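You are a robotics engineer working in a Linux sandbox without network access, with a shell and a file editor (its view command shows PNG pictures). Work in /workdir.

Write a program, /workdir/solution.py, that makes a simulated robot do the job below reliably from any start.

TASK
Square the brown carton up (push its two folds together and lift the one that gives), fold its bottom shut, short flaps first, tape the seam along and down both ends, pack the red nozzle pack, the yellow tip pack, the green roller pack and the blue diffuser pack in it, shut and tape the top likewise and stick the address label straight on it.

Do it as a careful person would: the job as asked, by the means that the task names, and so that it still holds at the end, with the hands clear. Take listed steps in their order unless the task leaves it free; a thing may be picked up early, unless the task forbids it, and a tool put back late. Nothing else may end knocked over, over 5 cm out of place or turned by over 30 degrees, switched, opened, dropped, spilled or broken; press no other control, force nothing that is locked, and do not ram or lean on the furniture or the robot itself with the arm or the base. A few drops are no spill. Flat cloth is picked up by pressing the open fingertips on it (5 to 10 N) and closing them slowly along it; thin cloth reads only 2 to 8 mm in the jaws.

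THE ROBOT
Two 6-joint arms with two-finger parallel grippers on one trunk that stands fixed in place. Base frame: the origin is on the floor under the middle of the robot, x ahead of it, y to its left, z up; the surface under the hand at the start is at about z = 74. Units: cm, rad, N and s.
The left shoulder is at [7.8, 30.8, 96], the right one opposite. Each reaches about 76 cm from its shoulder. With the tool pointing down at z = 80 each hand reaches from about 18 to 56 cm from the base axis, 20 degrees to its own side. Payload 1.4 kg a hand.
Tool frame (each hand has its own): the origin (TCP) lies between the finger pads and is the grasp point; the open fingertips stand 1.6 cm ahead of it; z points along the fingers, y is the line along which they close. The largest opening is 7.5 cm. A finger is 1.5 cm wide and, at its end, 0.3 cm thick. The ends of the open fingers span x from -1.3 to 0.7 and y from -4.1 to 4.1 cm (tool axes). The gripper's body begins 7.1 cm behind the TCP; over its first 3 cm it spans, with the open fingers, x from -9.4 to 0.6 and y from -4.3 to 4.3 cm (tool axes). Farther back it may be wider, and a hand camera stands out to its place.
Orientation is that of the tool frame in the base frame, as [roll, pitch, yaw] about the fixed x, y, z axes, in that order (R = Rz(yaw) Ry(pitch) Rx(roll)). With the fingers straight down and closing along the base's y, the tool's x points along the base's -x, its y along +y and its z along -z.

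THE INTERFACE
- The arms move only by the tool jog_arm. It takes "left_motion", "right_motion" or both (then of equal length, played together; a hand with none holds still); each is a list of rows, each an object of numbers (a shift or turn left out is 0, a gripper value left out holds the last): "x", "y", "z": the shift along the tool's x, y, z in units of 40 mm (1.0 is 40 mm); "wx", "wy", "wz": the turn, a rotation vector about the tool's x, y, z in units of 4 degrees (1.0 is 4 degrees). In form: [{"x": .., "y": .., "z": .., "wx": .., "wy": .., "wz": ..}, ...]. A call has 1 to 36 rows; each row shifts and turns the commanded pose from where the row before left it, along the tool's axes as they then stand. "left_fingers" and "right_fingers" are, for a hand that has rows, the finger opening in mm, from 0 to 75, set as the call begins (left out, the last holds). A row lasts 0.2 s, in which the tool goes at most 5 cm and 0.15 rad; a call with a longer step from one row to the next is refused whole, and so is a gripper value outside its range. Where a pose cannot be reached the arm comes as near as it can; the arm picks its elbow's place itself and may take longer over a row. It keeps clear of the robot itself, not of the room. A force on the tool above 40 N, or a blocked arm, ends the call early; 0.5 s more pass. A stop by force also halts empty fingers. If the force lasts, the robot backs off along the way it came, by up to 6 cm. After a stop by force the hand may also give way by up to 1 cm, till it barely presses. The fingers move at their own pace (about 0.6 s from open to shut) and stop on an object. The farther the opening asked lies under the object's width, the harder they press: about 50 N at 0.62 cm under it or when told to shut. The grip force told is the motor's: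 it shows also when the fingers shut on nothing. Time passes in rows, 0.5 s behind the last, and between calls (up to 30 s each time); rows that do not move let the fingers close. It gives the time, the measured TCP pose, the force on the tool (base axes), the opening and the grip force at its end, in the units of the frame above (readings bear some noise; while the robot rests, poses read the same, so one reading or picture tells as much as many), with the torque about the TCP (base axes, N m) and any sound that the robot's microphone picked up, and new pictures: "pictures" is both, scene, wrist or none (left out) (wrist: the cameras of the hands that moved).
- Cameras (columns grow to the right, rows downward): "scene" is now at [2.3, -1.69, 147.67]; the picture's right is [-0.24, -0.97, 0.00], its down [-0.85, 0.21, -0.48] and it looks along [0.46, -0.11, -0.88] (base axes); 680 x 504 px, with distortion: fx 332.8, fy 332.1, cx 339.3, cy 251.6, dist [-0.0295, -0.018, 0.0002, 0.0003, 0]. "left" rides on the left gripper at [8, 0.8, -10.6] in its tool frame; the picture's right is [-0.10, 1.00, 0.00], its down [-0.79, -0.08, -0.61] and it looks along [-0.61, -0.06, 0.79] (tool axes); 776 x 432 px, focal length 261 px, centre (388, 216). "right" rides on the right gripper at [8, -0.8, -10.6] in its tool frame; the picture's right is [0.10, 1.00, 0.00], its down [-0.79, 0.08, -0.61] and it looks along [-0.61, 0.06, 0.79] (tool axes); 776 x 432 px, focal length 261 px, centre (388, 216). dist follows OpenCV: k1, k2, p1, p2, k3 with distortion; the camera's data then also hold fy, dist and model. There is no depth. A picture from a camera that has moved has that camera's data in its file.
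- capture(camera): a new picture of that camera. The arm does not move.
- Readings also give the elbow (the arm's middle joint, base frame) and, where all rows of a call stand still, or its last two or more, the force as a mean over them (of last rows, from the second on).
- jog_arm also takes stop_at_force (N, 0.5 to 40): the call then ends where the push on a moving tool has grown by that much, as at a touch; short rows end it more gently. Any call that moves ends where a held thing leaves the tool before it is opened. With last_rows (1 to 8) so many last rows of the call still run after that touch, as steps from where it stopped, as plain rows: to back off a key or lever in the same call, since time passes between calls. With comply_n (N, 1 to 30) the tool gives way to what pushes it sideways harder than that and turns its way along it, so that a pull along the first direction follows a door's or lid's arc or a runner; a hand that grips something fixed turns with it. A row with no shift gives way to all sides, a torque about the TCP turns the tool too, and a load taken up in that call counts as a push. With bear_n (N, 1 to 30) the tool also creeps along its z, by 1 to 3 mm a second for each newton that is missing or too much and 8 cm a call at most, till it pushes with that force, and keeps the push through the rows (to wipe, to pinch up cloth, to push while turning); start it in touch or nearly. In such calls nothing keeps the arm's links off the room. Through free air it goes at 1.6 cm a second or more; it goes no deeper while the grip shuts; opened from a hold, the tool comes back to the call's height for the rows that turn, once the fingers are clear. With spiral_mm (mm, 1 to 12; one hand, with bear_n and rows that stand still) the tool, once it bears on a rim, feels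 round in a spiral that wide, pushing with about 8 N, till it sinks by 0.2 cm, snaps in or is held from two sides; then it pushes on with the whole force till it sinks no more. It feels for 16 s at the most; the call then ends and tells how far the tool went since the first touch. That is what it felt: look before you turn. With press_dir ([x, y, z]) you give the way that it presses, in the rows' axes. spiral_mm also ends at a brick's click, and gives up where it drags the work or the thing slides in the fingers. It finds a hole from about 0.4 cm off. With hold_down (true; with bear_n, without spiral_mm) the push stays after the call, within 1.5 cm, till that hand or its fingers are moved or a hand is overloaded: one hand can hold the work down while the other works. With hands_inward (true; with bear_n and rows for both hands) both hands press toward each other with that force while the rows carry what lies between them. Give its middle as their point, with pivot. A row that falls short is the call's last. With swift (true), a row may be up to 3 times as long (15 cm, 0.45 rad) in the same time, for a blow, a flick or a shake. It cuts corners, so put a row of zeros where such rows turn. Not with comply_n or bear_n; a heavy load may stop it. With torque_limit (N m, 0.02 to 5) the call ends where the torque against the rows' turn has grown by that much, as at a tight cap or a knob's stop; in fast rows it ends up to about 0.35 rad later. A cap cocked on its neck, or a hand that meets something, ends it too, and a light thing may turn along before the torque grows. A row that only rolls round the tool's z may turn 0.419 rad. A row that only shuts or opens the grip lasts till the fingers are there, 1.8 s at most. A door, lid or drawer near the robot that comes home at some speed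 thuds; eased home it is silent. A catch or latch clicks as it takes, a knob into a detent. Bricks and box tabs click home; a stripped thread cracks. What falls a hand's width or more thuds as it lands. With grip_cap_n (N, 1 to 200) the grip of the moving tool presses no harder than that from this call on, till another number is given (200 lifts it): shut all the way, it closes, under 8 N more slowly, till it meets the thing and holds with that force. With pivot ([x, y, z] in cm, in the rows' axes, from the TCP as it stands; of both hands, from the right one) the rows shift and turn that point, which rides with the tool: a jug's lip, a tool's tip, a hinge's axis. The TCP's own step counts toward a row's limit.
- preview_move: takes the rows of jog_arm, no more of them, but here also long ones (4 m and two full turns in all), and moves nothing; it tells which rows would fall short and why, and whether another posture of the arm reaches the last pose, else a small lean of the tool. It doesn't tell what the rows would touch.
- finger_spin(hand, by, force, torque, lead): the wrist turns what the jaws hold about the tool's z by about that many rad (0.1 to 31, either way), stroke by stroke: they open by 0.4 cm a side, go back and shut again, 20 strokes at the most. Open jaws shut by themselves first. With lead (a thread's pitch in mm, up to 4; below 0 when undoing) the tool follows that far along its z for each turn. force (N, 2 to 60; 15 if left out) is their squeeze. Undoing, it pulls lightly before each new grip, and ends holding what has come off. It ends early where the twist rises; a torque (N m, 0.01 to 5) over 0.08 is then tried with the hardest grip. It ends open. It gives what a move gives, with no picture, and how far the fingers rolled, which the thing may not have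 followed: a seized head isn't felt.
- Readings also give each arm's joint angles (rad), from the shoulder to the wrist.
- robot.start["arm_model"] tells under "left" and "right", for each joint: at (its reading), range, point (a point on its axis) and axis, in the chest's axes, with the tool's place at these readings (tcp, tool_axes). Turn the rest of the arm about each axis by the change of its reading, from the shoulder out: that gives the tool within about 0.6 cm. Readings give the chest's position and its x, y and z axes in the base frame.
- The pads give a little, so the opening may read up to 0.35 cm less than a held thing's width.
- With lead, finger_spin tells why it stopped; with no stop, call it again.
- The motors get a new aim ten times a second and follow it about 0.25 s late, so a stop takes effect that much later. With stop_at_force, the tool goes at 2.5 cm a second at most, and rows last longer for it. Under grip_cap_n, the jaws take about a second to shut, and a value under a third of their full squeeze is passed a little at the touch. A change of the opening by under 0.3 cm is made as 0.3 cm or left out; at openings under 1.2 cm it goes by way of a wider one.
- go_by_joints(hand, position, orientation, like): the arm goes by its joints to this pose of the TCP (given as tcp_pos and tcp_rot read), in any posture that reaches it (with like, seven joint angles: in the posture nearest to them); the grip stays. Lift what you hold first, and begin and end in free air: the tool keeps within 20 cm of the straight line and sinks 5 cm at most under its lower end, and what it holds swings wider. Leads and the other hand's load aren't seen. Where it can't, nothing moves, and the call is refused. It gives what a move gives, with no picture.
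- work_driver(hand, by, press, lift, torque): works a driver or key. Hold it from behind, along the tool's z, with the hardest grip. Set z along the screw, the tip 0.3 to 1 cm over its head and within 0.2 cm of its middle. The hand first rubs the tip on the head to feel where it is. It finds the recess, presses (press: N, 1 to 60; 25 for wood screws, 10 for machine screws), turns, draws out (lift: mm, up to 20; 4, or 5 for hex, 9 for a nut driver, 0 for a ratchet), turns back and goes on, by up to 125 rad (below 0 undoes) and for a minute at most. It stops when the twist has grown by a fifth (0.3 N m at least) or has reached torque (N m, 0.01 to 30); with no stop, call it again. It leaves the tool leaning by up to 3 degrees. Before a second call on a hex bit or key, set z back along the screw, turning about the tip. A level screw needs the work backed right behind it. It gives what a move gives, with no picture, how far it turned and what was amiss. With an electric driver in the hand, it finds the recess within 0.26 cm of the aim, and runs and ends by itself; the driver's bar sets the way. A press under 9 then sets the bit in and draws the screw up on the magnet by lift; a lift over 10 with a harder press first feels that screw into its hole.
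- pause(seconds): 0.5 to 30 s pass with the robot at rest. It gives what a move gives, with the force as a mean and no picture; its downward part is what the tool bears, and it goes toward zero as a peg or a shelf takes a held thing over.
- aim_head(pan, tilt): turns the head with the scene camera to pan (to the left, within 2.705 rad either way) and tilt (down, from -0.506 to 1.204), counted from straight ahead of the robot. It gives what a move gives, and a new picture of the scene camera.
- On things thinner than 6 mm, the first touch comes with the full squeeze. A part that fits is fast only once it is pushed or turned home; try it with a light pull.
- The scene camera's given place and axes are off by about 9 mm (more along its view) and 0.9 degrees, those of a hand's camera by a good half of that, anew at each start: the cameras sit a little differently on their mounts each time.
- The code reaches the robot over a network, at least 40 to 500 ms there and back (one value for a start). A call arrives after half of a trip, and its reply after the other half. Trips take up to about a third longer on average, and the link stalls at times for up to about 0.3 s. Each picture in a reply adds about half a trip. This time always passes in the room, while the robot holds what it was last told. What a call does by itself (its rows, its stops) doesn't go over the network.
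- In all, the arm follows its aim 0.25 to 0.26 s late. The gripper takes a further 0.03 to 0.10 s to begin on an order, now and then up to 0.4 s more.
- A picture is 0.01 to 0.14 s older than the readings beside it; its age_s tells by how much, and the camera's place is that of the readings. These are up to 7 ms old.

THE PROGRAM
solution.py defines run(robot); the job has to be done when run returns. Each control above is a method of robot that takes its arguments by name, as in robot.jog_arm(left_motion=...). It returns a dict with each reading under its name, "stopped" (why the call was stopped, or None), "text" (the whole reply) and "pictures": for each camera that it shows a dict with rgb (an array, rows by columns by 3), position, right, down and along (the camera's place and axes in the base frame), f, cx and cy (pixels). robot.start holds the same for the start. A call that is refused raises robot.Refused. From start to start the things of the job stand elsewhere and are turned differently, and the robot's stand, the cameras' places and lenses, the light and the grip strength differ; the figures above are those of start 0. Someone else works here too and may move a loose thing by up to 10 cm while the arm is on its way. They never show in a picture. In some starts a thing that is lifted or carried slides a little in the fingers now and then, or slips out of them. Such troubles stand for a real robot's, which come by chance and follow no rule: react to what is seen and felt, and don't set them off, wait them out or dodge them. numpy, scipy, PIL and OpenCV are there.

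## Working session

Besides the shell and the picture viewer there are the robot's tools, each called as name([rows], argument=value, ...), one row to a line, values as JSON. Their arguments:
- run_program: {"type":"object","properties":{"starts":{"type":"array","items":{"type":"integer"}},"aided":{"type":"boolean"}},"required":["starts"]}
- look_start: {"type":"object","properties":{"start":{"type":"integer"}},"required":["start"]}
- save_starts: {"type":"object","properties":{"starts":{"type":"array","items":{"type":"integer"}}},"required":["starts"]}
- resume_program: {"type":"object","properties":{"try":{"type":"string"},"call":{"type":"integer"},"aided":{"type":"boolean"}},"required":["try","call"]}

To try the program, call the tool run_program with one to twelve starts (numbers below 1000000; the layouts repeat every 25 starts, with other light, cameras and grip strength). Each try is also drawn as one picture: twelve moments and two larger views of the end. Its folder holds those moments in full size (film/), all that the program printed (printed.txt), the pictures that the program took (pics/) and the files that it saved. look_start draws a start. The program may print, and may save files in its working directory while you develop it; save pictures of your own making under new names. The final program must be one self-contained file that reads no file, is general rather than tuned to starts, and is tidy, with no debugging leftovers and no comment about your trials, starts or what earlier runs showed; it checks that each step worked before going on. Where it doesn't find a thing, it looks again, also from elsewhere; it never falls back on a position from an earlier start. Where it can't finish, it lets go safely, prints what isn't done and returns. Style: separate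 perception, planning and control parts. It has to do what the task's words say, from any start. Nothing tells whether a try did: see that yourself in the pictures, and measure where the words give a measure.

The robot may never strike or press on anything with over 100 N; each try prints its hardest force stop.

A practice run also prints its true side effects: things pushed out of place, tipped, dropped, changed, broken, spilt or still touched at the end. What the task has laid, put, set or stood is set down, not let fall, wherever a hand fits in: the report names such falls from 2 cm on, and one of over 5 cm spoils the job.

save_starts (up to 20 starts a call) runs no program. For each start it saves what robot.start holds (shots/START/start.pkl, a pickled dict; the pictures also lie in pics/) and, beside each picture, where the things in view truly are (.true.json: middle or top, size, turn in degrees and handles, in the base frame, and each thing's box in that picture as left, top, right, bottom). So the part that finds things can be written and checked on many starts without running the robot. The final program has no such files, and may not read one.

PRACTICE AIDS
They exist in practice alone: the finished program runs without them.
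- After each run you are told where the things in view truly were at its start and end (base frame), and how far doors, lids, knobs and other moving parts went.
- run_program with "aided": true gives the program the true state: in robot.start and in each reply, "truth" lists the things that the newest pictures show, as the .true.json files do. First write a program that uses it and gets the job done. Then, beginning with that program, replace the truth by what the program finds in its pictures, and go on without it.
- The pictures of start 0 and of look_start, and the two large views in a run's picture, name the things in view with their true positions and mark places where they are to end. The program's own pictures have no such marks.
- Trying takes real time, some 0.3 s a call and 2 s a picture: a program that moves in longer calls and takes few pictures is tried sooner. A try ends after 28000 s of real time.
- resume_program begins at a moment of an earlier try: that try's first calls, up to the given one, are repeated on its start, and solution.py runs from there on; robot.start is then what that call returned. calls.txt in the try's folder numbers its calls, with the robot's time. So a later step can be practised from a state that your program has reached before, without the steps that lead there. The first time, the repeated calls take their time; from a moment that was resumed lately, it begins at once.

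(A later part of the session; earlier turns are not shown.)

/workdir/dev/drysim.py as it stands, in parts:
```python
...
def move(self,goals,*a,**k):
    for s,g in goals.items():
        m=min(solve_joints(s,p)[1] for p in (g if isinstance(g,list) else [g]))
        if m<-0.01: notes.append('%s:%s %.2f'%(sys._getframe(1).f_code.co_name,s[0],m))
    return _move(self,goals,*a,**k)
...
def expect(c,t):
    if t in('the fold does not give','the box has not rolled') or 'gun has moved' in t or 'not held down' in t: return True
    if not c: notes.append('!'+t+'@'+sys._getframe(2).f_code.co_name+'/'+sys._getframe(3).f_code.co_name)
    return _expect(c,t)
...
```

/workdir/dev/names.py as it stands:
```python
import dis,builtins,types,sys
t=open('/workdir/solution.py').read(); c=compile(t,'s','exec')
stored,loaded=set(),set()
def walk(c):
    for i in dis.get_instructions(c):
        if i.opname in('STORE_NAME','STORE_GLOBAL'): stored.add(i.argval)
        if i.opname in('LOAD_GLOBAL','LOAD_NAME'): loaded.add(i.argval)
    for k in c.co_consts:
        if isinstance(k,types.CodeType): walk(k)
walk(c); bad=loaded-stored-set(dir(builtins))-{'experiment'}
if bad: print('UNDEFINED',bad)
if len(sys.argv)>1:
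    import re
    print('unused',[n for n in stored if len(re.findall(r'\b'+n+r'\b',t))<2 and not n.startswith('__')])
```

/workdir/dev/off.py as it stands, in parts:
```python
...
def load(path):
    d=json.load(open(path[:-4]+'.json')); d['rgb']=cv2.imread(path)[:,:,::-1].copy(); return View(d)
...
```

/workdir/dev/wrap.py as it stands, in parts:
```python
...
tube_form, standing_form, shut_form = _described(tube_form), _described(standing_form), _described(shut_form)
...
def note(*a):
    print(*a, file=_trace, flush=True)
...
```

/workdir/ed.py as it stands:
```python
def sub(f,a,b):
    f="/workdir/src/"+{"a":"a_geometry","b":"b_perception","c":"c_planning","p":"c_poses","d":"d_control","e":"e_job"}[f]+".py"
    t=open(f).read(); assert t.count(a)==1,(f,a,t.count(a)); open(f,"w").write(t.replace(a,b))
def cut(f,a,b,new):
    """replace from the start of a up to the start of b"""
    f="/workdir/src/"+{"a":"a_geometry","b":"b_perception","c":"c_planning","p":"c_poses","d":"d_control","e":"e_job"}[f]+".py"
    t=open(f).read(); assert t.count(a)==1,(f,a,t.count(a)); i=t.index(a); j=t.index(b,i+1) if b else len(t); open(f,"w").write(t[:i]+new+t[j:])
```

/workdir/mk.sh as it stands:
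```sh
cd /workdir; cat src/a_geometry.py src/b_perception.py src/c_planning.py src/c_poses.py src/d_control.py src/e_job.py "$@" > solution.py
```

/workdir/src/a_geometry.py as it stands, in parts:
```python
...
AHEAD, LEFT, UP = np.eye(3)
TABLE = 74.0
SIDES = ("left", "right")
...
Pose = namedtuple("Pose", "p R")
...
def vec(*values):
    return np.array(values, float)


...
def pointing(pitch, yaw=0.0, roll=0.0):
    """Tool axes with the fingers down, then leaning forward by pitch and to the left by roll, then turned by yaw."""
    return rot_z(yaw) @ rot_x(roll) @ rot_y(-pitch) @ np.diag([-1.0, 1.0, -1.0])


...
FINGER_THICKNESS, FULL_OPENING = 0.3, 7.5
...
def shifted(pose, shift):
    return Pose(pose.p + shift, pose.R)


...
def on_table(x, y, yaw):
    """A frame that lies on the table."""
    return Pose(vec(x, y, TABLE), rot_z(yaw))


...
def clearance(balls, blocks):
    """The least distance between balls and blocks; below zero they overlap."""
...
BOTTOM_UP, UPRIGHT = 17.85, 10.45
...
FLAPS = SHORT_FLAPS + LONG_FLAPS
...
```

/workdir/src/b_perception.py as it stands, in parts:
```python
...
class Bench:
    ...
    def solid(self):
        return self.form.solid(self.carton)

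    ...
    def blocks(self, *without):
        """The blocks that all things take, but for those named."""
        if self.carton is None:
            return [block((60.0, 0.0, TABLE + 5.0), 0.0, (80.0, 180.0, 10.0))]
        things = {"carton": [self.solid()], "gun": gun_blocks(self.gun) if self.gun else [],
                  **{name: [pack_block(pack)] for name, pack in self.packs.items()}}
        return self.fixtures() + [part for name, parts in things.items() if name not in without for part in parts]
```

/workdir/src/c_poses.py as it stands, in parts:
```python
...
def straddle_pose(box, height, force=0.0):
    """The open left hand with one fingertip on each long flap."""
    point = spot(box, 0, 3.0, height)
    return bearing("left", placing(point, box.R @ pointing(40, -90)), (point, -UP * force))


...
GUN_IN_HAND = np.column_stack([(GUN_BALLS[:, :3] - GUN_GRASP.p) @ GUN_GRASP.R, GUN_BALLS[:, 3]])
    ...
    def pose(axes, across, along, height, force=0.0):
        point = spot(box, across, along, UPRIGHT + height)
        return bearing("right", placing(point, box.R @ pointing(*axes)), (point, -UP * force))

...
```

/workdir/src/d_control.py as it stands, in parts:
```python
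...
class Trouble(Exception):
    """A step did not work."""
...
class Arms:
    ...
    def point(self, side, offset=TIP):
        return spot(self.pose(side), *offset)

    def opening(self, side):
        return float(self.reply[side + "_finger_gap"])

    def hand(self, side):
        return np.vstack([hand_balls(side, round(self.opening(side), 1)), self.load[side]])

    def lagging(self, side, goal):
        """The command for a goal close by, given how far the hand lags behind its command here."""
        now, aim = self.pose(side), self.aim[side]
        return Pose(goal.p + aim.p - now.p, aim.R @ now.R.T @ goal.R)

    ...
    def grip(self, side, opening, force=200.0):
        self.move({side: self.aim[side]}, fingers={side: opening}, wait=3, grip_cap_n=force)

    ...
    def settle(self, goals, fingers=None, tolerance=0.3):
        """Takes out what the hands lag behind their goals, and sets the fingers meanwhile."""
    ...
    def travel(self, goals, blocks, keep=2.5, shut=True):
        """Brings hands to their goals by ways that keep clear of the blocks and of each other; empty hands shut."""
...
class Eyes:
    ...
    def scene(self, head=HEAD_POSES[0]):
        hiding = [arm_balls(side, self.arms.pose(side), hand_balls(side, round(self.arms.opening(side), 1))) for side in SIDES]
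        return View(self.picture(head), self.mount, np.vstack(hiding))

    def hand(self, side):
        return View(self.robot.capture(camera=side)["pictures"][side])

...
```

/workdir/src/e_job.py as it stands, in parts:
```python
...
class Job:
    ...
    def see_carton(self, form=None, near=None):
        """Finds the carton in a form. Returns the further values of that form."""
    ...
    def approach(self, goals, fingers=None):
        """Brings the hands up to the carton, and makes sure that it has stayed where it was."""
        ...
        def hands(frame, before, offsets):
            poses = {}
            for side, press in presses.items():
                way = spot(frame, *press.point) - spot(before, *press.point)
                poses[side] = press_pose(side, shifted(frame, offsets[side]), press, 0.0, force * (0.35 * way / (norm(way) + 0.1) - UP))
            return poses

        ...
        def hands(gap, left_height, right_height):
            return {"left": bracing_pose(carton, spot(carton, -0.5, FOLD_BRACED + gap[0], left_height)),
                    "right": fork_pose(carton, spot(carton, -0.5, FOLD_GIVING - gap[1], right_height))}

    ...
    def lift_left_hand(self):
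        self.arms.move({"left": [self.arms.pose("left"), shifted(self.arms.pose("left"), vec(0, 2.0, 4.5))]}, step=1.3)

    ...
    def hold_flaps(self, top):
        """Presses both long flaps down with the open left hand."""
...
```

```bash
cd /workdir && sed -n 76,133p src/c_planning.py; grep -n "def standing_form" -B32 -A22 src/b_perception.py
```

```text
def plan_travel(side, start, goal, hand, blocks, other_arm, keep):
    """Tool poses from start to goal that keep clear of the blocks and the other arm, or None."""
    blocks = [*blocks, TABLE_BLOCK, *ROBOT_BLOCKS]

    def room(pose):
        balls = arm_balls(side, pose, hand)
        return min(clearance(balls, blocks), ball_clearance(balls, other_arm) - 1.0, shoulder_room(side, pose))

    ends = [(pose, room(pose)) for pose in (start, goal)]
    if ball_clearance(arm_balls(side, goal, hand), other_arm) < 0:
        return None

    def free(a, b):
        for q in joint_line(a, b):
            pose = arm_chain(side, q)[2]
            need = min([keep] + [at - 0.2 + 0.2 * norm(pose.p - end.p) for end, at in ends])
            if room(pose) < need:
                return False
        return True

    random = np.random.default_rng(0)
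    first, last = (np.clip(solve_joints(side, pose)[0], JOINT_LOW, JOINT_HIGH) for pose in (start, goal))
    trees = [[first]], [[last]]
    way = [first, last] if free(first, last) else None
    for attempt in range(900):
        if way:
            break
        grown, facing = trees[attempt % 2], trees[1 - attempt % 2]
        branch = grown[random.integers(len(grown))]
        pose = arm_chain(side, branch[-1])[2]
        step = (5 * UP - 4 * pose.R[:, 2]) * random.uniform(0, 2) + random.normal(0, 4, 3)
        q, margin = solve_joints(side, Pose(pose.p + step, turned_by(random.normal(0, 0.2, 3)) @ pose.R))
        if margin < 0.05 or not free(branch[-1], q):
            continue
        grown.append(branch + [q])
        nearest = min(facing, key=lambda b: norm(b[-1] - q))
        if free(q, nearest[-1]):
            way = (grown[-1] + nearest[::-1])[::1 - 2 * (attempt % 2)]
    if not way:
        return None
    joints, at = [], 0
    while at < len(way) - 1:
        far = next(k for k in range(len(way) - 1, at, -1) if k == at + 1 or free(way[at], way[k]))
        joints += joint_line(way[at], way[far])
        at = far
    return [arm_chain(side, q)[2] for q in joints[:-1]] + [goal]


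def in_step(ways, hands):
    """Both arms' ways stretched to one length, or None if the arms would then meet."""
    count = max(map(len, ways.values()))
    stretched = {side: [way[math.ceil((k + 1) * len(way) / count) - 1] for k in range(count)] for side, way in ways.items()}
    for left, right in zip(stretched["left"][:-1], stretched["right"]):
        if ball_clearance(arm_balls("left", left, hands["left"]), arm_balls("right", right, hands["right"])) < 4.0:
            return None
    return stretched
311-
312-
313-def find_gun(view, table):
314-    middles = [p for p in view.patches(filled_in(view.coloured("tape") > 0.5), TABLE + GUN_HEIGHT, 60, 250) if within(table, p)]
315-    return search(view, view.evidence("gun"), gun_shape, middles[:3], range(-180, 180, 8))
316-
317-
318-def label_evidence(view):
319-    bright = cv2.morphologyEx(np.clip((view.tones[2] + 0.4) / 0.6, 0, 1), cv2.MORPH_CLOSE, np.ones((5, 5)))
320-    return 2 * bright.astype(np.float32) - 1
321-
322-
323-def find_label(view, table):
324-    """The label: a white patch with the dark feeder around it."""
325-    white = cv2.morphologyEx((view.coloured("white") > 0.5).astype(np.uint8), cv2.MORPH_CLOSE, np.ones((5, 5)))
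326-    middles = [p for p in view.patches(white, TABLE + FEEDER_HEIGHT, 50, 130) if within(table, p)]
327-    return search(view, label_evidence(view), label_shape, middles[:4], range(-80, 81, 10))
328-
329-
330-# A state of the carton: its shape, the expected further values of that shape, the block that it takes at a frame, and a
331-# height at which its ends are firm enough to be squeezed.
332-Form = namedtuple("Form", "shape more solid firm others standing", defaults=[8.8, (), False])
333-FLAT = Form(flat_shape, (), flat_block)
334-LYING = Form(lying_shape, (), lambda frame: block_on(frame, (BOTTOM_UP, 2 * HALF_LENGTH, 2 * HALF_WIDTH)))
335-
336-
337-def tube_form(lean):
338-    over = -SHORT_WALL * cos(lean)
339-    size = 2 * HALF_TUBE, 2 * HALF_LENGTH + abs(over), 0.7 + SHORT_WALL * sin(lean)
340-    return Form(tube_shape, (lean,), lambda frame: block_on(frame, size, y=over / 2), others=((45.0,), (65.0,), (90.0,)))
341-
342-
343:def standing_form(top, folded=0):
344-    """The standing box with so many of its upper flaps folded."""
345-    rests = np.array([flap.rest for flap in FLAPS])
346-    angles, stages = rests * (np.arange(4) < folded), np.vstack([np.tri(5, 4, -1), (0, 1, 0, 0), (1, 1, 0, 1)])
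347-    return Form(standing_shape(top), tuple(angles), lambda frame: box_block(frame, top + FLAP * cos(min(angles))), 0.8 * top - 2.1, tuple(rests * stages), True)
348-
349-
350-def shut_form(top):
351-    return Form(standing_shape(top), (), lambda frame: box_block(frame, top), 0.8 * top - 2.1, (), True)
352-
353-
354-def trusted(fit):
355-    return fit.misfit < 0.14 and fit.seen > 0.45
356-
357-
358-def find_carton(view, table, form, near):
359-    """The carton in a form, where it is expected or else anywhere."""
360-    card = cv2.morphologyEx((view.coloured("card") > 0.5).astype(np.uint8), cv2.MORPH_CLOSE, np.ones((3, 3)))
361-    holes = np.zeros(card.shape, np.uint8)
362-    cv2.drawContours(holes, cv2.findContours(card, cv2.RETR_EXTERNAL, cv2.CHAIN_APPROX_SIMPLE)[0], -1, 1, -1)
363-    evidence = np.maximum(view.evidence("card"), 2.0 * cv2.erode(holes, np.ones((3, 3))) - 1).astype(np.float32)
364-    evidence[cv2.dilate(view.coloured("tape").astype(np.float32), np.ones((3, 3))) > 0.9] = 0.0
365-    steps, yaw = (10.0,) * len(form.more), yaw_of(near.R)
```

```bash
cd /workdir && cat > /tmp/ed2.py <<'E'
from ed import sub,cut
sub('e','''            for side in SIDES:
                if not len(arms.load[side]) and 0.6 < arms.opening(side) < 6.5:
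                    arms.grip(side, arms.opening(side) + 1.0)
''','''            for side in [side for side in SIDES if not len(arms.load[side])]:
                if 0.6 < arms.opening(side) < 6.5:
                    arms.grip(side, arms.opening(side) + 1.0)
                if clearance(np.r_[arms.point(side), 0.0][None], [self.bench.solid()]) < 0:
                    arms.move({side: shifted(arms.aim[side], 1.5 * UP - 7.0 * arms.aim[side].R[:, 2])}, step=1.5)
''')
sub('e','''"""Takes the pressure off, sets down what is held and parks the hands."""''','''"""Takes the pressure off, backs out of the carton, sets down what is held and parks the hands."""''')
cut('e','''    def hold_flaps(self, top):''','''    def tape_first_end''','''    def hold_flaps(self, top):
        """Presses both long flaps down with the open left hand. Pushed aside by one flap, it has missed the other and comes anew."""
        arms, box, hinge = self.arms, self.bench.carton, top + FLAPS[-1].rise
        self.approach({"left": straddle_pose(box, hinge + 9.0)}, {"left": FULL_OPENING})
        for correction in (1.4, 1.0, 0.7, 0.0):
            arms.move({"left": arms.lagging("left", straddle_pose(box, hinge + 4.5))})
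            start = arms.point("left")
            for height, force in ((3.0, 6.0), (1.5, 13.0), (0.3, 18.0)):
                arms.move({"left": straddle_pose(box, hinge + height, force)}, step=0.8)
                aside = (arms.point("left") - start) @ box.R @ AHEAD - 0.1
                if abs(aside) > 0.9:
                    break
            else:
                expect(-1.5 < arms.point("left")[2] - TABLE - hinge < 2.8, "the long flaps are not held down")
                return arms.grip("left", 4.0)
            arms.move({"left": [arms.pose("left"), straddle_pose(box, hinge + 8.0)]}, step=1.5)
            box = shifted(box, -np.sign(aside) * correction * box.R @ AHEAD)
            arms.move({"left": straddle_pose(box, hinge + 8.0)})
            arms.settle({"left": straddle_pose(box, hinge + 8.0)})
        raise Trouble("the fingers do not come down on both long flaps")

''')
E
PYTHONPATH=/workdir python3 /tmp/ed2.py && python3 dev/names.py u && grep -n "def clearance" -A12 src/a_geometry.py && cat dev/t_str.py | head -30; grep -n "^#2[45][0-9]" runs/109_start9/trace.txt | cut -c1-120; cat mkdev.py
```

```text
unused ['true_box']
239:def clearance(balls, blocks):
240-    """The least distance between balls and blocks; below zero they overlap."""
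241-    least = np.inf
242-    for centre, R, half in blocks:
243-        beyond = np.abs((balls[:, :3] - centre) @ R) - half
244-        distance = np.linalg.norm(np.maximum(beyond, 0), axis=1) + np.minimum(beyond.max(axis=1), 0)
245-        least = min(least, (distance - balls[:, 3]).min())
246-    return least
247-
248-
249-def gap_between(solid, blocks):
250-    """The distance along the table between a block that stands on it and those that it cannot pass under; below zero they overlap."""
251-    across = [np.linspace(-half, half, 2 + int(half)) for half in solid.half[:2]]
from lib import *
for pre in sys.argv[1:]:
  for path in sorted(glob.glob(f'/workdir/runs/{pre}_start*/log.pkl')):
    log=pickle.load(open(path,'rb')); T={}; row=[]
    for n,name,chain,x,aim in log:
        fresh=[t['name'] for t in x.get('truth') or []]
        for t in x.get('truth') or []: T[t['name']]=t
        if 'hold_flaps' in chain and name=='jog_arm' and 'approach' not in chain:
            C=T['brown carton']; up=C['centre'][2]>83; top=BOTTOM_UP if up else UPRIGHT
            B=rot_z(C['yaw']+90); o=vec(*C['centre'][:2],74+top-.25)+B@vec(7.7 if up else -7.7,0,0)
            R=Rotation.from_euler('xyz',x['left_tcp_rot']).as_matrix(); p=B.T@(vec(*x['left_tcp_pos'])+R@TIP-o)
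            fl=[('%.0f'%T[k]['now'] if k in fresh else '?') for k in sorted(T) if ('back' in k or 'front' in k) and ('bottom' if up else 'top') in k]
            if not up: fl=fl[::-1]
            row.append('%.1f,%.1f %s'%(p[0],p[2],'/'.join(fl)))
            if 'grip' in chain: print(path.split('/')[3].replace('start',''),n,'B' if up else 'T',' | '.join(row),'STOP' if x['stopped'] else ''); row=[]
        elif 'approach<hold' in chain: row=[]
344:#240 666 move<settle<reach_for_gun<take_gun R[50.4 -61. 83.1] F[-1 2 0] g6.0
345:#241 666 picture<scene<reach_for_gun<take_gun PIC
346:#242 669 move<take_gun<tape R[50.2 -61. 76.1] F[-6 5 1] g6.0
347:#243 671 move<grip<take_gun<tape R[50.4 -60.8 76. ] F[-2 2 0] g2.2 | gun=[55.4 -57.7 76.9],22,t0
348:#244 674 move<take_gun<tape R[50.4 -61. 84.4] F[1 0 -4] g2.2 | gun=[55.3 -57.9 85.1],22,t0
349:#245 674 picture<scene<find<see_carton PIC
351:#246 683 move<travel<tape R[59. -27.3 115.6] F[-5 2 -7] g2.2 | gun=[60.7 -28.4 110.3],28,t106
352:#247 686 move<travel<tape R[62.3 -19.3 110.6] F[-1 0 -4] g2.2 | gun=[62.4 -20.7 104.8],110,t94
353:#248 687 move<go<tape R[62.2 -19.3 110.6] F[-1 1 -5] g2.2
354:#249 687 picture<scene<tape PIC
356:#250 694 move<travel<approach<hold_flaps L[39.5 -7.5 101.6] F[0 2 0] g0.0
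357:#251 695 move<settle<approach<hold_flaps L[39.5 -7.7 101.9] F[0 1 0] g7.5
358:#252 695 picture<scene<find<see_carton PIC
360:#253 698 move<hold_flaps<tape L[39.2 -8.1 97.3] F[1 -1 1] g7.5
361:#254 701 move<hold_flaps<tape L[38.5 -7.4 94. ] F[0 -1 3] g7.5 | C=[38.3 -14.5 86.6],-32,t90 | bB=80
362:#255 703 move<hold_flaps<tape L[38.1 -6.6 92.6] F[1 -2 12] g7.5 | C=[38. -13.8 86.6],-32,t90 | bB=90
363:#256 705 move<hold_flaps<tape L[38.1 -6.6 92.5] F[-3 2 19] g7.5
364:#257 708 move<grip<hold_flaps<tape L[38. -8.4 92.9] F[-1 -1 1] g4.0 STOPPED stopped in row 4 (left hand): the held t
365:#258 709 anchor<move<grip<hold_flaps
367:#259 710 move<free_hands L[37.9 -8.4 92.9] F[0 1 0] g4.0 R[61.7 -19.6 106.4] F[-2 1 -5] g2.2 | gun=[60.8 -21. 100.6]
#!/usr/bin/env python3
# mkdev.py [stop_after] [run step|cNN|nNN] [extras]
import sys,glob,pickle,base64,subprocess
subprocess.run(['sh','/workdir/mk.sh','dev/wrap.py']+sys.argv[4:])
t=open('/workdir/solution.py').read()
if len(sys.argv)>1 and sys.argv[1]!='-': t=t.replace('STOP_AFTER = None','STOP_AFTER = '+sys.argv[1])
if len(sys.argv)>3 and sys.argv[2]!='-':
    d=glob.glob(f'/workdir/runs/{sys.argv[2]}*')[0]; S=pickle.load(open(d+'/states.pkl','rb')); key=sys.argv[3]
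    if key[0]=='n':
        n=int(key[1:]); L={e[0]:e for e in pickle.load(open(d+'/log.pkl','rb'))}
        s=list(max((s for s in S.values() if s[1]<=n),key=lambda s:s[1])); s[1]=n
        k=max(k for k in L if k<=n and 'left_tcp_pos' in L[k][3]); s[3]={a:b for a,b in L[k][3].items() if a!='truth'}
        aim=L[min(n+1,max(L))][4]
        s[2][1]['arms'][1]['aim']=('@dict',{h:('@nt','Pose',[('@np',v.tolist(),v.shape) for v in a]) for h,a in aim.items()})
        s[2][1]['eyes'][1]['head']=None
    else: s=S[int(key) if key.isdigit() else key]
    t=t.replace('RESUME = None','RESUME = '+repr(base64.b64encode(pickle.dumps(tuple(s),2)).decode())); print('resume',d,'call',s[1])
open('/workdir/solution.py','w').write(t); compile(t,'solution.py','exec')
subprocess.run(['python3','/workdir/dev/names.py'])
```

```bash
cd /workdir && cat > dev/x40.py <<'E'
def experiment(job, proxy):
    arms, bench = job.arms, job.bench
    arms.load["right"] = GUN_IN_HAND; bench.gun = None
    top = BOTTOM_UP if arms.pose("right").p[2] > 107 else UPRIGHT
    bench.form = standing_form(top, 4)
    bench.carton = on_table(43, -8, 58)
    real = job.see_carton
    for bias in (0.0, 0.8, 1.6, 2.4, 3.2, -0.8, 4.0):
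        real()
        bench.carton = shifted(bench.carton, bench.carton.R @ AHEAD * bias)
        job.see_carton = lambda *a, **k: ()
        note("BIAS %.1f" % bias) if "note" in globals() else print("BIAS", bias)
        try:
            job.hold_flaps(top)
            job.eyes.scene()
            job.lift_left_hand()
        except Trouble as t:
            print("trouble", bias, t)
            arms.move({"left": [arms.pose("left"), shifted(arms.pose("left"), UP * 8)]})
        arms.travel({"left": Pose(vec(42.0, 38.0, 98.0), pointing(55, -70))}, bench.blocks())
E
grep -n "^def \|^    def " dev/wrap.py; ./mkdev.py - 109_start9 n249 dev/x40.py
```

```text
10:def _described(f):
11:    def g(*a):
16:def note(*a):
18:def _chain():
25:def _short(name):
32:    def __init__(s, robot):
35:    def __getattr__(s, name):
62:def true_box(proxy):
64:def _frame(f): return "(%.1f,%.1f,%.0f)" % (f.p[0], f.p[1], yaw_of(f.R))
66:def expect(c, t):
69:def _logged(name):
71:    def _w(*a, **k):
78:def _plain(x):
86:def _full(x):
93:def _state(job):
96:def run(robot):
104:    def keep(key, number):
108:    def _attempt(step, *a, **k):
resume /workdir/runs/109_start9 call 249
```

resume_program(try="109_start9", call=249, aided=true)

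```text
start 9: the program ran to its end; ended at 900 s after 80 calls; force stops 0; side effects: pk gun is still touched; picture: runs/110_start9/film.png
truly, at the start (base frame, cm): brown carton middle [49.3, -23.9, 74.2], turned -88.0 degrees; red nozzle pack middle [42.9, -2.6, 75.5], turned 29.0 degrees; brown carton inside top [44.8, -24.0, 81.8], turned -88.0 degrees; yellow tip pack middle [59.0, -1.7, 75.4], turned -5.0 degrees; green roller pack middle [70.2, -3.0, 75.6], turned 174.0 degrees; blue diffuser pack middle [42.8, 22.8, 75.5], turned 62.0 degrees; address label middle [58.0, 14.9, 81.5], turned -103.0 degrees; brown carton left bottom flap middle [40.7, -20.6, 74.8], turned to 0.0 degrees (shut 90.0, open 0.0); brown carton front bottom flap middle [40.4, -24.2, 74.2], turned to 0.0 degrees (shut 90.0, open 0.0); brown carton left wall middle [49.2, -20.4, 74.8], turned to 2.0 degrees (shut 90.0, open 0.0); brown carton back bottom flap middle [40.8, -39.1, 75.1], turned to 0.0 degrees (shut 90.0, open 0.0); brown carton left top flap middle [57.7, -20.1, 74.8], turned to 0.0 degrees (shut 90.0, open 0.0); brown carton front top flap middle [58.1, -23.6, 74.2], turned to 0.0 degrees (shut 90.0, open 0.0); brown carton back wall middle [49.7, -38.9, 75.1], turned to 178.0 degrees (shut 90.0, open 0.0); brown carton back top flap middle [58.6, -38.6, 75.1], turned to 0.0 degrees (shut 90.0, open 0.0)
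truly, at the end (base frame, cm): brown carton middle [38.2, -14.8, 86.6], turned -30.0 degrees; red nozzle pack middle [63.4, 27.5, 75.5], turned 4.0 degrees; brown carton inside top [42.1, -8.2, 91.1], turned -30.0 degrees; yellow tip pack middle [53.9, 27.0, 75.4], turned -88.0 degrees; green roller pack middle [38.8, 27.9, 75.6], turned 93.0 degrees; blue diffuser pack middle [42.8, 22.8, 75.5], turned 62.0 degrees; address label middle [58.0, 14.9, 81.5], turned -103.0 degrees; red tape gun middle [61.8, -20.8, 102.0], turned 141.0 degrees; brown carton right bottom flap middle [48.8, -11.9, 91.2], turned to 92.4 degrees (shut 90.0, open 0.0); brown carton back bottom flap middle [45.2, -4.1, 94.5], turned to 42.3 degrees (shut 90.0, open 0.0); brown carton front bottom flap middle [39.6, -12.3, 94.2], turned to 49.4 degrees (shut 90.0, open 0.0); brown carton right top flap middle [52.0, -14.0, 78.2], turned to -0.0 degrees (shut 90.0, open 0.0); brown carton left bottom flap middle [35.9, -4.7, 91.4], turned to 88.7 degrees (shut 90.0, open 0.0); label feeder middle [60.6, 14.3, 77.7], turned -103.0 degrees; brown carton back top flap middle [46.5, -1.8, 77.8], turned to -0.3 degrees (shut 90.0, open 0.0); brown carton front top flap middle [38.2, -14.8, 77.8], turned to 0.0 degrees (shut 90.0, open 0.0)
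truly, parts that move: brown carton left bottom flap turns from 90 (shut) to 0 (open) degrees: 0 at the start, 0 to 156.8 on the way, 88.7 at the end; brown carton front bottom flap turns from 90 (shut) to 0 (open) degrees: 0 at the start, 0 to 90.3 on the way, 49.4 at the end; brown carton left wall turns from 90 (shut) to 0 (open) degrees: 2 at the start, 2 to 134.9 on the way, 87.4 at the end; brown carton back bottom flap turns from 90 (shut) to 0 (open) degrees: 0 at the start, -10.6 to 90.4 on the way, 42.3 at the end; brown carton left top flap turns from 90 (shut) to 0 (open) degrees: 0 at the start, 0 to 0.1 on the way, 0.1 at the end; brown carton front top flap turns from 90 (shut) to 0 (open) degrees: 0 at the start, -0.1 to 7.3 on the way, 0 at the end; brown carton back wall turns from 90 (shut) to 0 (open) degrees: 178 at the start, 45.1 to 178 on the way, 92.6 at the end; brown carton back top flap turns from 90 (shut) to 0 (open) degrees: 0 at the start, -7 to 1.8 on the way, -0.3 at the end
trouble -0.8 a move was stopped: stopped in row 8 (left hand): the held thing left the tool; the commanded pose is now the measured one
DONE | 900 s, 329 calls, 14 pics | ['a move was stopped: stopped in row 8 (left hand): the held thing left the tool; the commanded pose is now the measured one @ send < <genexpr>']
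```

```bash
cd /workdir && grep -v "^    find" runs/110_start9/trace.txt | grep "BIAS\|hold_flaps\|TROUB" | grep -v "travel\|settle<appr" | cut -c1-150 | sed 's/<experiment//; s/<run//' | head -90
```

```text
BIAS 0.0
#253 699 move<hold_flaps L[39.5 -8.1 97.2] F[1 -1 1] g7.5
#254 702 move<hold_flaps L[39. -7. 94.3] F[0 -1 4] g7.5 | fB=57 | bB=72
#255 704 move<hold_flaps L[38.9 -7. 93. ] F[0 0 10] g7.5 | fB=74 | bB=86
#256 706 move<hold_flaps L[39. -6.9 92.5] F[-1 0 17] g7.4 | fB=83 | bB=90
#257 708 move<grip<hold_flaps L[39. -6.8 92.4] F[-1 1 14] g4.1 | fB=89
BIAS 0.8
#264 729 move<hold_flaps L[40.4 -7.4 97.3] F[3 -5 1] g7.5
#265 731 move<hold_flaps L[39.5 -6.4 94.6] F[2 -2 4] g7.5 | fB=59 | bB=67
#266 734 move<hold_flaps L[39.4 -6.4 92.9] F[0 0 10] g7.4 | fB=78 | bB=86
#267 735 move<hold_flaps L[39.4 -6.4 92.5] F[-2 0 17] g7.4 | fB=84 | bB=90
#268 737 move<grip<hold_flaps L[39.5 -6.1 92.4] F[-2 1 14] g4.1 | fB=89 | fT=4
BIAS 1.6
#275 758 move<hold_flaps L[40.4 -6.7 97.4] F[2 -2 1] g7.5
#276 760 move<hold_flaps L[39.9 -6.1 94.5] F[-1 -1 4] g7.5 | fB=62 | bB=64
#277 763 move<hold_flaps L[39.8 -6.1 92.8] F[0 -1 10] g7.4 | fB=82 | bB=87
#278 765 move<hold_flaps L[39.8 -6.1 92.5] F[0 -1 16] g7.4 | fB=86 | bB=90
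#279 767 move<grip<hold_flaps L[40.1 -5.5 92.3] F[-2 2 15] g4.0 | C=[38.7 -17.1 86.6],-30,t90 | fB=90
BIAS 2.4
#286 787 move<hold_flaps L[41.4 -6.8 97.1] F[2 -2 0] g7.5
#287 790 move<hold_flaps L[40.7 -6. 94.5] F[0 1 4] g7.5 | bB=60 | fB=67
#288 793 move<hold_flaps L[40.6 -5.8 92.8] F[-2 1 10] g7.4 | bB=84 | fB=85
#289 794 move<hold_flaps L[40.6 -5.8 92.4] F[-2 0 17] g7.4 | bB=90 | fB=88
#290 796 move<grip<hold_flaps L[40.9 -5.2 92.3] F[-2 3 15] g4.1 | C=[39. -17.8 86.6],-29,t90 | fB=74 | bT=-4
BIAS 3.2
#297 817 move<hold_flaps L[41.6 -6.3 97.4] F[2 -2 1] g7.5
#298 819 move<hold_flaps L[41. -5.9 94.4] F[-4 2 2] g7.5 | bB=56 | fB=70 | bT=0
#299 822 move<hold_flaps L[40.9 -5.7 92.9] F[2 -1 12] g7.5 | bB=80 | fB=84
#300 824 move<hold_flaps L[40.9 -5.6 92.4] F[-2 3 14] g7.5 | bB=90 | fB=88
#301 826 move<grip<hold_flaps L[41.2 -5. 92.3] F[-2 2 15] g4.0 | fB=53 | bT=-4
BIAS -0.8
#309 848 move<hold_flaps L[39.6 -10.1 97.2] F[1 -2 2] g7.5
#310 850 move<hold_flaps L[38.2 -8.9 92.6] F[-1 0 2] g7.5 | C=[39.4 -16.3 86.6],-31,t90
#311 853 move<hold_flaps L[38.2 -8.8 92.4] F[0 -2 13] g7.4 | fT=0
#312 854 move<hold_flaps L[38.2 -8.8 92.2] F[-2 2 17] g7.4
#313 857 move<grip<hold_flaps L[37.9 -8.9 91.1] F[-5 4 14] g5.7 | C=[39.7 -15.6 86.6],-29,t90 | lB=101
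TROUBLE a move was stopped: stopped in row 8 (left hand): the held thing left the tool; the commanded pose is now the measured one @ send < <genexpr>
BIAS 4.0
#322 881 move<hold_flaps L[42.3 -4.8 97.1] F[1 -1 1] g7.5
#323 884 move<hold_flaps L[40.8 -3.2 93.1] F[1 0 2] g7.5 | C=[39.3 -17.2 86.6],-27,t90 | fB=48
#324 886 move<hold_flaps L[40.5 -2.9 92.4] F[0 1 12] g7.5
#325 888 move<hold_flaps L[40.6 -2.9 92.3] F[-3 2 19] g7.4
#326 890 move<grip<hold_flaps L[41.1 -2.5 92.2] F[-4 5 15] g4.0 | C=[39.3 -18.3 86.6],-25,t90 | bB=34 | bT=-7
```

```bash
cd /workdir && cat > dev/x41.py <<'E'
def experiment(job, proxy):
    arms, bench = job.arms, job.bench
    arms.load["right"] = GUN_IN_HAND; bench.gun = None
    top = BOTTOM_UP if arms.pose("right").p[2] > 107 else UPRIGHT
    bench.form = standing_form(top, 4)
    bench.carton = on_table(43, -8, 58)
    job.see_carton()
    box, hinge = bench.carton, top + FLAPS[-1].rise
    job.approach({"left": straddle_pose(box, hinge + 9.0)}, {"left": FULL_OPENING})
    job.eyes.hand("left")
    arms.move({"left": arms.lagging("left", straddle_pose(box, hinge + 6.5))})
    job.eyes.hand("left")
    arms.move({"left": arms.lagging("left", straddle_pose(box, hinge + 4.5))})
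    job.eyes.hand("left")
    for height, force in ((3.0, 6.0), (1.5, 13.0), (0.3, 18.0)):
        arms.move({"left": straddle_pose(box, hinge + height, force)}, step=0.8)
    job.eyes.hand("left")
E
./mkdev.py - 109_start9 n249 dev/x41.py
```

```text
resume /workdir/runs/109_start9 call 249
```

resume_program(try="109_start9", call=249, aided=false)

```text
start 9: the program ran to its end; ended at 711 s after 13 calls; force stops 0; side effects: pk carton back bottom is still touched; pk carton front bottom is still touched; pk gun is still touched; picture: runs/111_start9/film.png
truly, at the start (base frame, cm): brown carton middle [49.3, -23.9, 74.2], turned -88.0 degrees; red nozzle pack middle [42.9, -2.6, 75.5], turned 29.0 degrees; brown carton inside top [44.8, -24.0, 81.8], turned -88.0 degrees; yellow tip pack middle [59.0, -1.7, 75.4], turned -5.0 degrees; green roller pack middle [70.2, -3.0, 75.6], turned 174.0 degrees; blue diffuser pack middle [42.8, 22.8, 75.5], turned 62.0 degrees; address label middle [58.0, 14.9, 81.5], turned -103.0 degrees; brown carton left bottom flap middle [40.7, -20.6, 74.8], turned to 0.0 degrees (shut 90.0, open 0.0); brown carton front bottom flap middle [40.4, -24.2, 74.2], turned to 0.0 degrees (shut 90.0, open 0.0); brown carton left wall middle [49.2, -20.4, 74.8], turned to 2.0 degrees (shut 90.0, open 0.0); brown carton back bottom flap middle [40.8, -39.1, 75.1], turned to 0.0 degrees (shut 90.0, open 0.0); brown carton left top flap middle [57.7, -20.1, 74.8], turned to 0.0 degrees (shut 90.0, open 0.0); brown carton front top flap middle [58.1, -23.6, 74.2], turned to 0.0 degrees (shut 90.0, open 0.0); brown carton back wall middle [49.7, -38.9, 75.1], turned to 178.0 degrees (shut 90.0, open 0.0); brown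 carton back top flap middle [58.6, -38.6, 75.1], turned to 0.0 degrees (shut 90.0, open 0.0)
truly, at the end (base frame, cm): brown carton middle [38.7, -16.3, 86.6], turned -29.0 degrees; red nozzle pack middle [63.4, 27.5, 75.5], turned 4.0 degrees; green roller pack middle [38.8, 27.9, 75.6], turned 93.0 degrees; blue diffuser pack middle [42.8, 22.8, 75.5], turned 62.0 degrees; address label middle [58.0, 14.9, 81.5], turned -103.0 degrees; brown carton left bottom flap middle [36.2, -6.3, 91.3], turned to 90.1 degrees (shut 90.0, open 0.0); brown carton front bottom flap middle [40.6, -13.0, 92.2], turned to 83.2 degrees (shut 90.0, open 0.0); brown carton back bottom flap middle [44.9, -6.6, 91.7], turned to 90.3 degrees (shut 90.0, open 0.0); red tape gun middle [62.4, -20.7, 104.8], turned 110.0 degrees; brown carton left wall middle [33.0, -4.3, 86.6], turned to 87.4 degrees (shut 90.0, open 0.0); brown carton back wall middle [46.8, -3.2, 86.6], turned to 92.6 degrees (shut 90.0, open 0.0); brown carton left top flap middle [33.0, -4.3, 78.1], turned to 0.1 degrees (shut 90.0, open 0.0); brown carton front top flap middle [38.8, -16.3, 77.8], turned to 0.5 degrees (shut 90.0, open 0.0); label feeder middle [60.6, 14.3, 77.7], turned -103.0 degrees; carton leaflet middle [91.2, -32.1, 87.3], turned -92.0 degrees
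truly, parts that move: brown carton left bottom flap turns from 90 (shut) to 0 (open) degrees: 0 at the start, 0 to 90.1 on the way, 90.1 at the end; brown carton front bottom flap turns from 90 (shut) to 0 (open) degrees: 0 at the start, 0 to 83.2 on the way, 83.2 at the end; brown carton left wall turns from 90 (shut) to 0 (open) degrees: 2 at the start, 2 to 87.4 on the way, 87.4 at the end; brown carton back bottom flap turns from 90 (shut) to 0 (open) degrees: 0 at the start, 0 to 90.3 on the way, 90.3 at the end; brown carton left top flap turns from 90 (shut) to 0 (open) degrees: 0 at the start, 0 to 0.1 on the way, 0.1 at the end; brown carton front top flap turns from 90 (shut) to 0 (open) degrees: 0 at the start, 0 to 0.5 on the way, 0.5 at the end; brown carton back wall turns from 90 (shut) to 0 (open) degrees: 178 at the start, 92.6 to 178 on the way, 92.6 at the end; brown carton back top flap turns from 90 (shut) to 0 (open) degrees: 0 at the start, 0 to 0 on the way, 0 at the end
DONE | 711 s, 262 calls, 6 pics | []
```

```bash
cd /workdir && ls runs/111_start9/pics | grep left | tail -8; python3 - <<'E'
import cv2,glob,numpy as np
f=sorted(glob.glob('runs/111_start9/pics/*_left.png'))[-4:]
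ims=[cv2.imread(x) for x in f]
cv2.imwrite('v/m.png',np.vstack([np.hstack(ims[:2]),np.hstack(ims[2:])]))
E
```

```text
299_left.json
299_left.png
301_left.json
301_left.png
303_left.json
303_left.png
307_left.json
307_left.png
```

View /workdir/v/m.png

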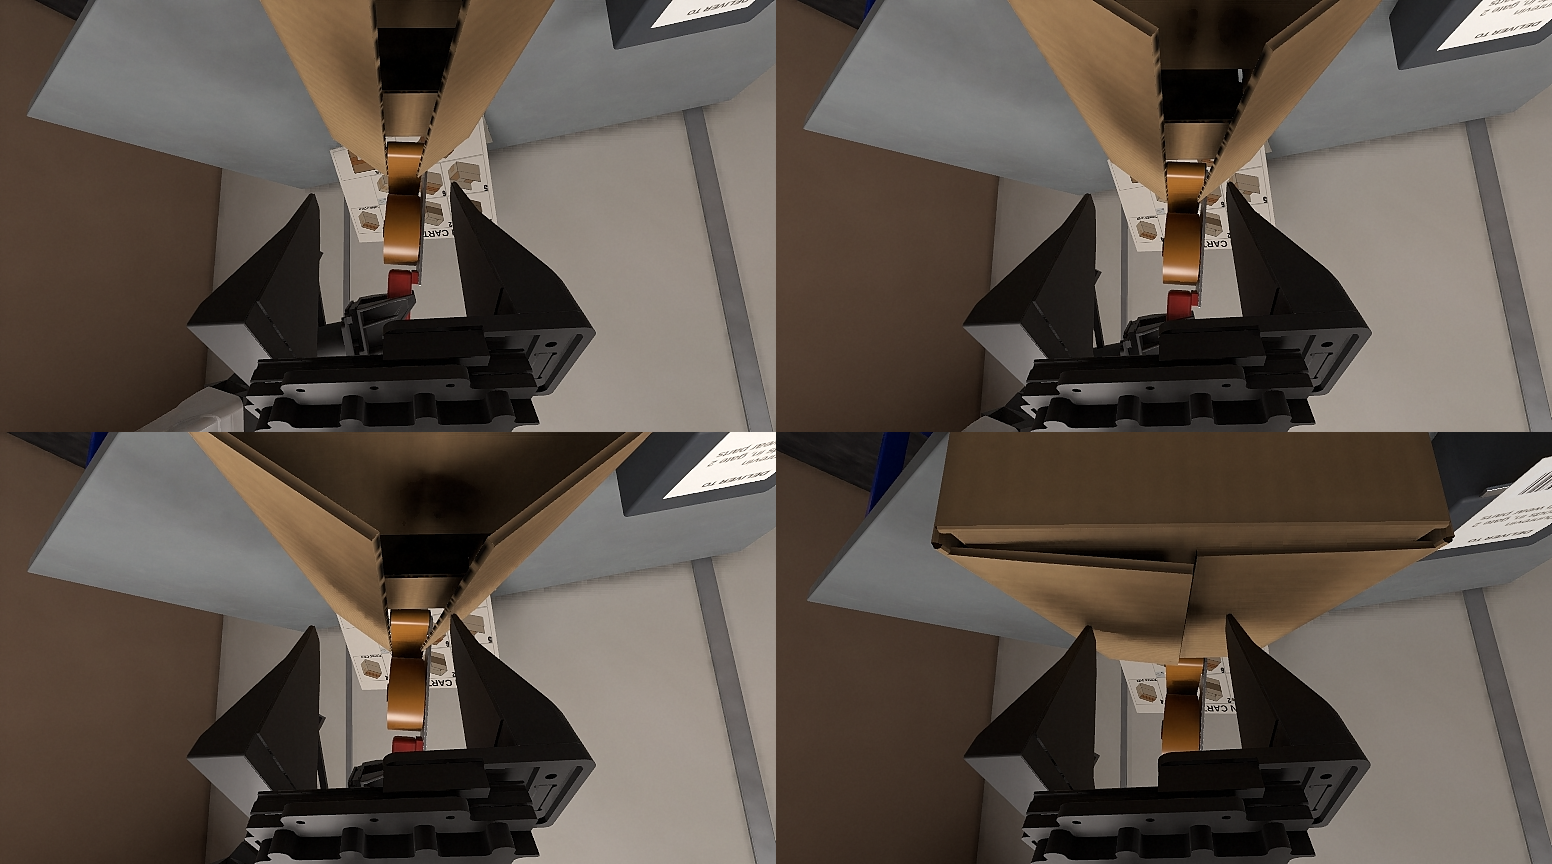

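```bash
cd /workdir && sed -n 14,92p src/b_perception.py; sed -n 378,434p src/b_perception.py
```

```text
class View:
    """A picture with the camera that took it. Balls that cover the robot mark where things may be hidden."""

    def __init__(self, picture, mount=np.zeros(6), hiding=()):
        axes = Rotation.from_matrix(np.column_stack([picture["right"], picture["down"], picture["along"]])).as_matrix()
        self.rgb = np.asarray(picture["rgb"])
        self.position = np.array(picture["position"], float) + axes @ mount[:3]
        self.R = axes @ turned_by(mount[3:])
        self.K = np.array([[picture["f"], 0, picture["cx"]], [0, picture.get("fy", picture["f"]), picture["cy"]], [0, 0, 1.0]])
        self.distortion = np.array(picture.get("dist", np.zeros(5)), float)
        self.hidden = np.zeros(self.rgb.shape[:2], np.uint8)
        for ball in hiding:
            depth = (ball[:3] - self.position) @ self.R[:, 2]
            if depth > 3.0:
                radius = self.K[0, 0] * (ball[3] + 1.5) * norm(ball[:3] - self.position) / depth ** 2
                cv2.circle(self.hidden, tuple(np.clip(self.project(ball[:3]), -9999, 9999).astype(int).tolist()), int(radius), 1, -1)

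    def project(self, points):
        local = (np.asarray(points, float) - self.position) @ self.R
        x, y = (local[..., k] / np.maximum(local[..., 2], 0.1) for k in (0, 1))
        k1, k2, p1, p2, k3 = self.distortion
        r2 = np.minimum(x * x + y * y, 2.5)
        gain = 1 + r2 * (k1 + r2 * (k2 + r2 * k3))
        bent = np.stack([x * gain + 2 * p1 * x * y + p2 * (r2 + 2 * x * x), y * gain + 2 * p2 * x * y + p1 * (r2 + 2 * y * y)], -1)
        return bent * np.diag(self.K)[:2] + self.K[:2, 2]

    def rays(self, pixels):
        pixels = np.asarray(pixels, float)
        flat = cv2.undistortPoints(pixels.reshape(-1, 1, 2), self.K, self.distortion).reshape(-1, 2)
        return (np.column_stack([flat, np.ones(len(flat))]) @ self.R.T).reshape(pixels.shape[:-1] + (3,))

    def at_height(self, pixels, z):
        rays = self.rays(pixels)
        return self.position + rays * ((z - self.position[2]) / np.minimum(rays[..., 2], -1e-3))[..., None]

    def sample(self, image, points):
        """An image's values where these points are seen; zero outside the picture."""
        pixels = self.project(points).astype(np.float32).reshape(-1, points.shape[-2], 2)
        values = cv2.remap(image.astype(np.float32), pixels[..., 0], pixels[..., 1], cv2.INTER_LINEAR)
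        return values.reshape(points.shape[:-1] + image.shape[2:])

    def from_above(self, image, z):
        return self.sample(image, np.dstack([TOP_VIEW, np.full(TOP_VIEW.shape[:2], z)]))

    def tones(self):
        """Hue, strength of colour and lightness of every pixel, as compared with the bare table."""
        logs = np.log(cv2.GaussianBlur(self.rgb.astype(np.float32), (0, 0), 0.6) + 4.0)
        rows, columns = np.mgrid[0:logs.shape[0]:6, 0:logs.shape[1]:6]
        x, y, _ = self.at_height(np.dstack([columns, rows]), TABLE).transpose(2, 0, 1)
        near = logs[rows, columns]
        grey = np.ptp(near, axis=2) < 0.3
        table = near[grey & (x > 35) & (x < 78) & (y > -55) & (y < 45)]
        table = table if len(table) > 100 else near[grey]
        table = table[table[:, 1] > np.percentile(table[:, 1], 75) - 0.45]
        red, green, blue = (logs - np.median(table, axis=0)).transpose(2, 0, 1)
        return np.degrees(np.arctan2(blue - green, red - green)), np.hypot(blue - green, red - green), green

    def coloured(self, colour):
        """How surely (0 to 1) each pixel is of a colour."""
        hue, strength, light = self.tones
        if colour == "white":
            return np.clip((light - 0.1) / 0.2, 0, 1) * (strength < 0.35)
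        low, high, least = COLOURS[colour]
        return np.clip((strength / least - 0.6) / 0.8, 0, 1) * ((hue > low) & (hue < high) & (light > -1.8))

    def evidence(self, *colours):
        """For each pixel: up to 1 where it has one of the colours, down to -1 where it shows something else."""
        evidence = 2 * np.max([self.coloured(colour) for colour in colours], axis=0) - 1
        return np.where(self.hidden, np.maximum(evidence, 0), evidence).astype(np.float32)

    def patches(self, mask, z, least, most):
        """Middles of the patches of a mask that cover between least and most square cm at a height, largest first."""
        count, names, stats, middles = cv2.connectedComponentsWithStats(mask.astype(np.uint8))
        found = []
        for k in range(1, count):
            p, right, below = self.at_height(middles[k] + vec(0, 0, 1, 0, 0, 1).reshape(3, 2), z)
            area = stats[k, cv2.CC_STAT_AREA] * norm(np.cross(right - p, below - p))

def find_pack_below(view, name, near):
    """A pack as a hand's camera sees it, between the dark fingers."""
    evidence, _ = pack_evidence(view, name)
    evidence = np.where(view.tones[2] < -1.0, np.maximum(evidence, 0), evidence)
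    guesses = [(near.p[0] + x, near.p[1] + y, yaw_of(near.R)) for x in (-1.5, 0, 1.5) for y in (-1.5, 0, 1.5)]
    return fit_outline(view, evidence, pack_shape(near.size), guesses, (0.7, 0.7, 5.0), 2.0)


def find_roller(view, gun):
    """The gun in the hand, near a pose; the first two values tell how far its roller is off along x and y."""
    strip = np.vstack([cylinder(GUN_ROLLER, ROLLER_RADIUS, TAPE_WIDTH / 2), [(7.5, -2.2, z) for z in (-2.4, 2.4)]])
    parts = strip, cylinder(GUN_ROLL, ROLL_RADIUS, TAPE_WIDTH / 2), corners(GUN_HANDLE)

    def shape(values):
        turned = rot_x(values[2]) @ rot_y(values[3]) @ gun.R
        return [spot(gun, *GUN_ROLLER) + vec(*values[:2], 0) + (part - GUN_ROLLER) @ turned.T for part in parts]

    guesses = [(x, y, 0, 0) for x in (-2, 0, 2) for y in (-2, 0, 2)]
    return fit_outline(view, view.evidence("gun"), shape, guesses, (0.8, 0.8, 3.0, 3.0), 1.5)


def find_roller_end(view, box, place):
    """The roller on the box's top, near a place in the box's frame, by its black end; the values tell how far it is off."""
    disc = cylinder(np.zeros(3), 0.7, 0.0)[:18:2] @ rot_y(90).T
    offsets = np.array([(x, y, 0.0) for x in np.arange(-2.5, 2.55, 0.1) for y in np.arange(-1.6, 1.7, 0.2)])
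    on, *beyond = (view.sample(view.tones[2], box.p + (place + offsets[:, None] + disc - AHEAD * out) @ box.R.T).mean(axis=1)
                   for out in (2.7, 3.8, 4.4, 5.0))
    contrast = np.min(beyond, axis=0) - on - 0.05 * np.linalg.norm(offsets, axis=1)
    return Fit(offsets[contrast.argmax()], 0.0, contrast.max())


def top_face(view, solid):
    """What the top of a box shows: its "open" inside, a "taped" seam or "plain" card."""
    _, strength, light = view.tones
    lines = np.array([[solid.centre + solid.R @ (solid.half * (x, y, 1)) for y in np.linspace(-0.7, 0.7, 15)] for x in np.linspace(-0.7, 0.7, 15)])
    if np.median(view.sample(light, lines)) < -0.25:
        return "open"
    strips = np.median(view.sample(strength, lines), axis=1)
    return "taped" if np.sort(strips[3:-3])[-3] > 1.3 * np.median(strips) else "plain"


def taped_share(view, box, top):
    """How much of the seam shows tape on both of its sides, and how far (up to 4 cm) the tape runs down the end that faces the robot."""
    hue, strength, _ = view.tones
    redness = strength * np.cos(np.radians(hue))

    def redder(points, beside):
        return view.sample(redness, np.array(points)) > 1.18 * np.median(view.sample(redness, np.array(beside)))

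    along = np.arange(-10.5, 10.6, 0.5)
    seam = redder([[spot(box, x, y, top) for y in along] for x in (-0.8, 0.8)], [[spot(box, x, y, top) for y in along] for x in (-6, 6)])
    down = np.arange(0.5, 4.1, 0.5)
    end = redder([[spot(box, 0, HALF_LENGTH, top - z) for z in down]], [[spot(box, x, HALF_LENGTH, top - z) for z in down] for x in (-5.5, 5.5)])
    return seam.all(axis=0).mean(), 0.5 * end.sum()
```

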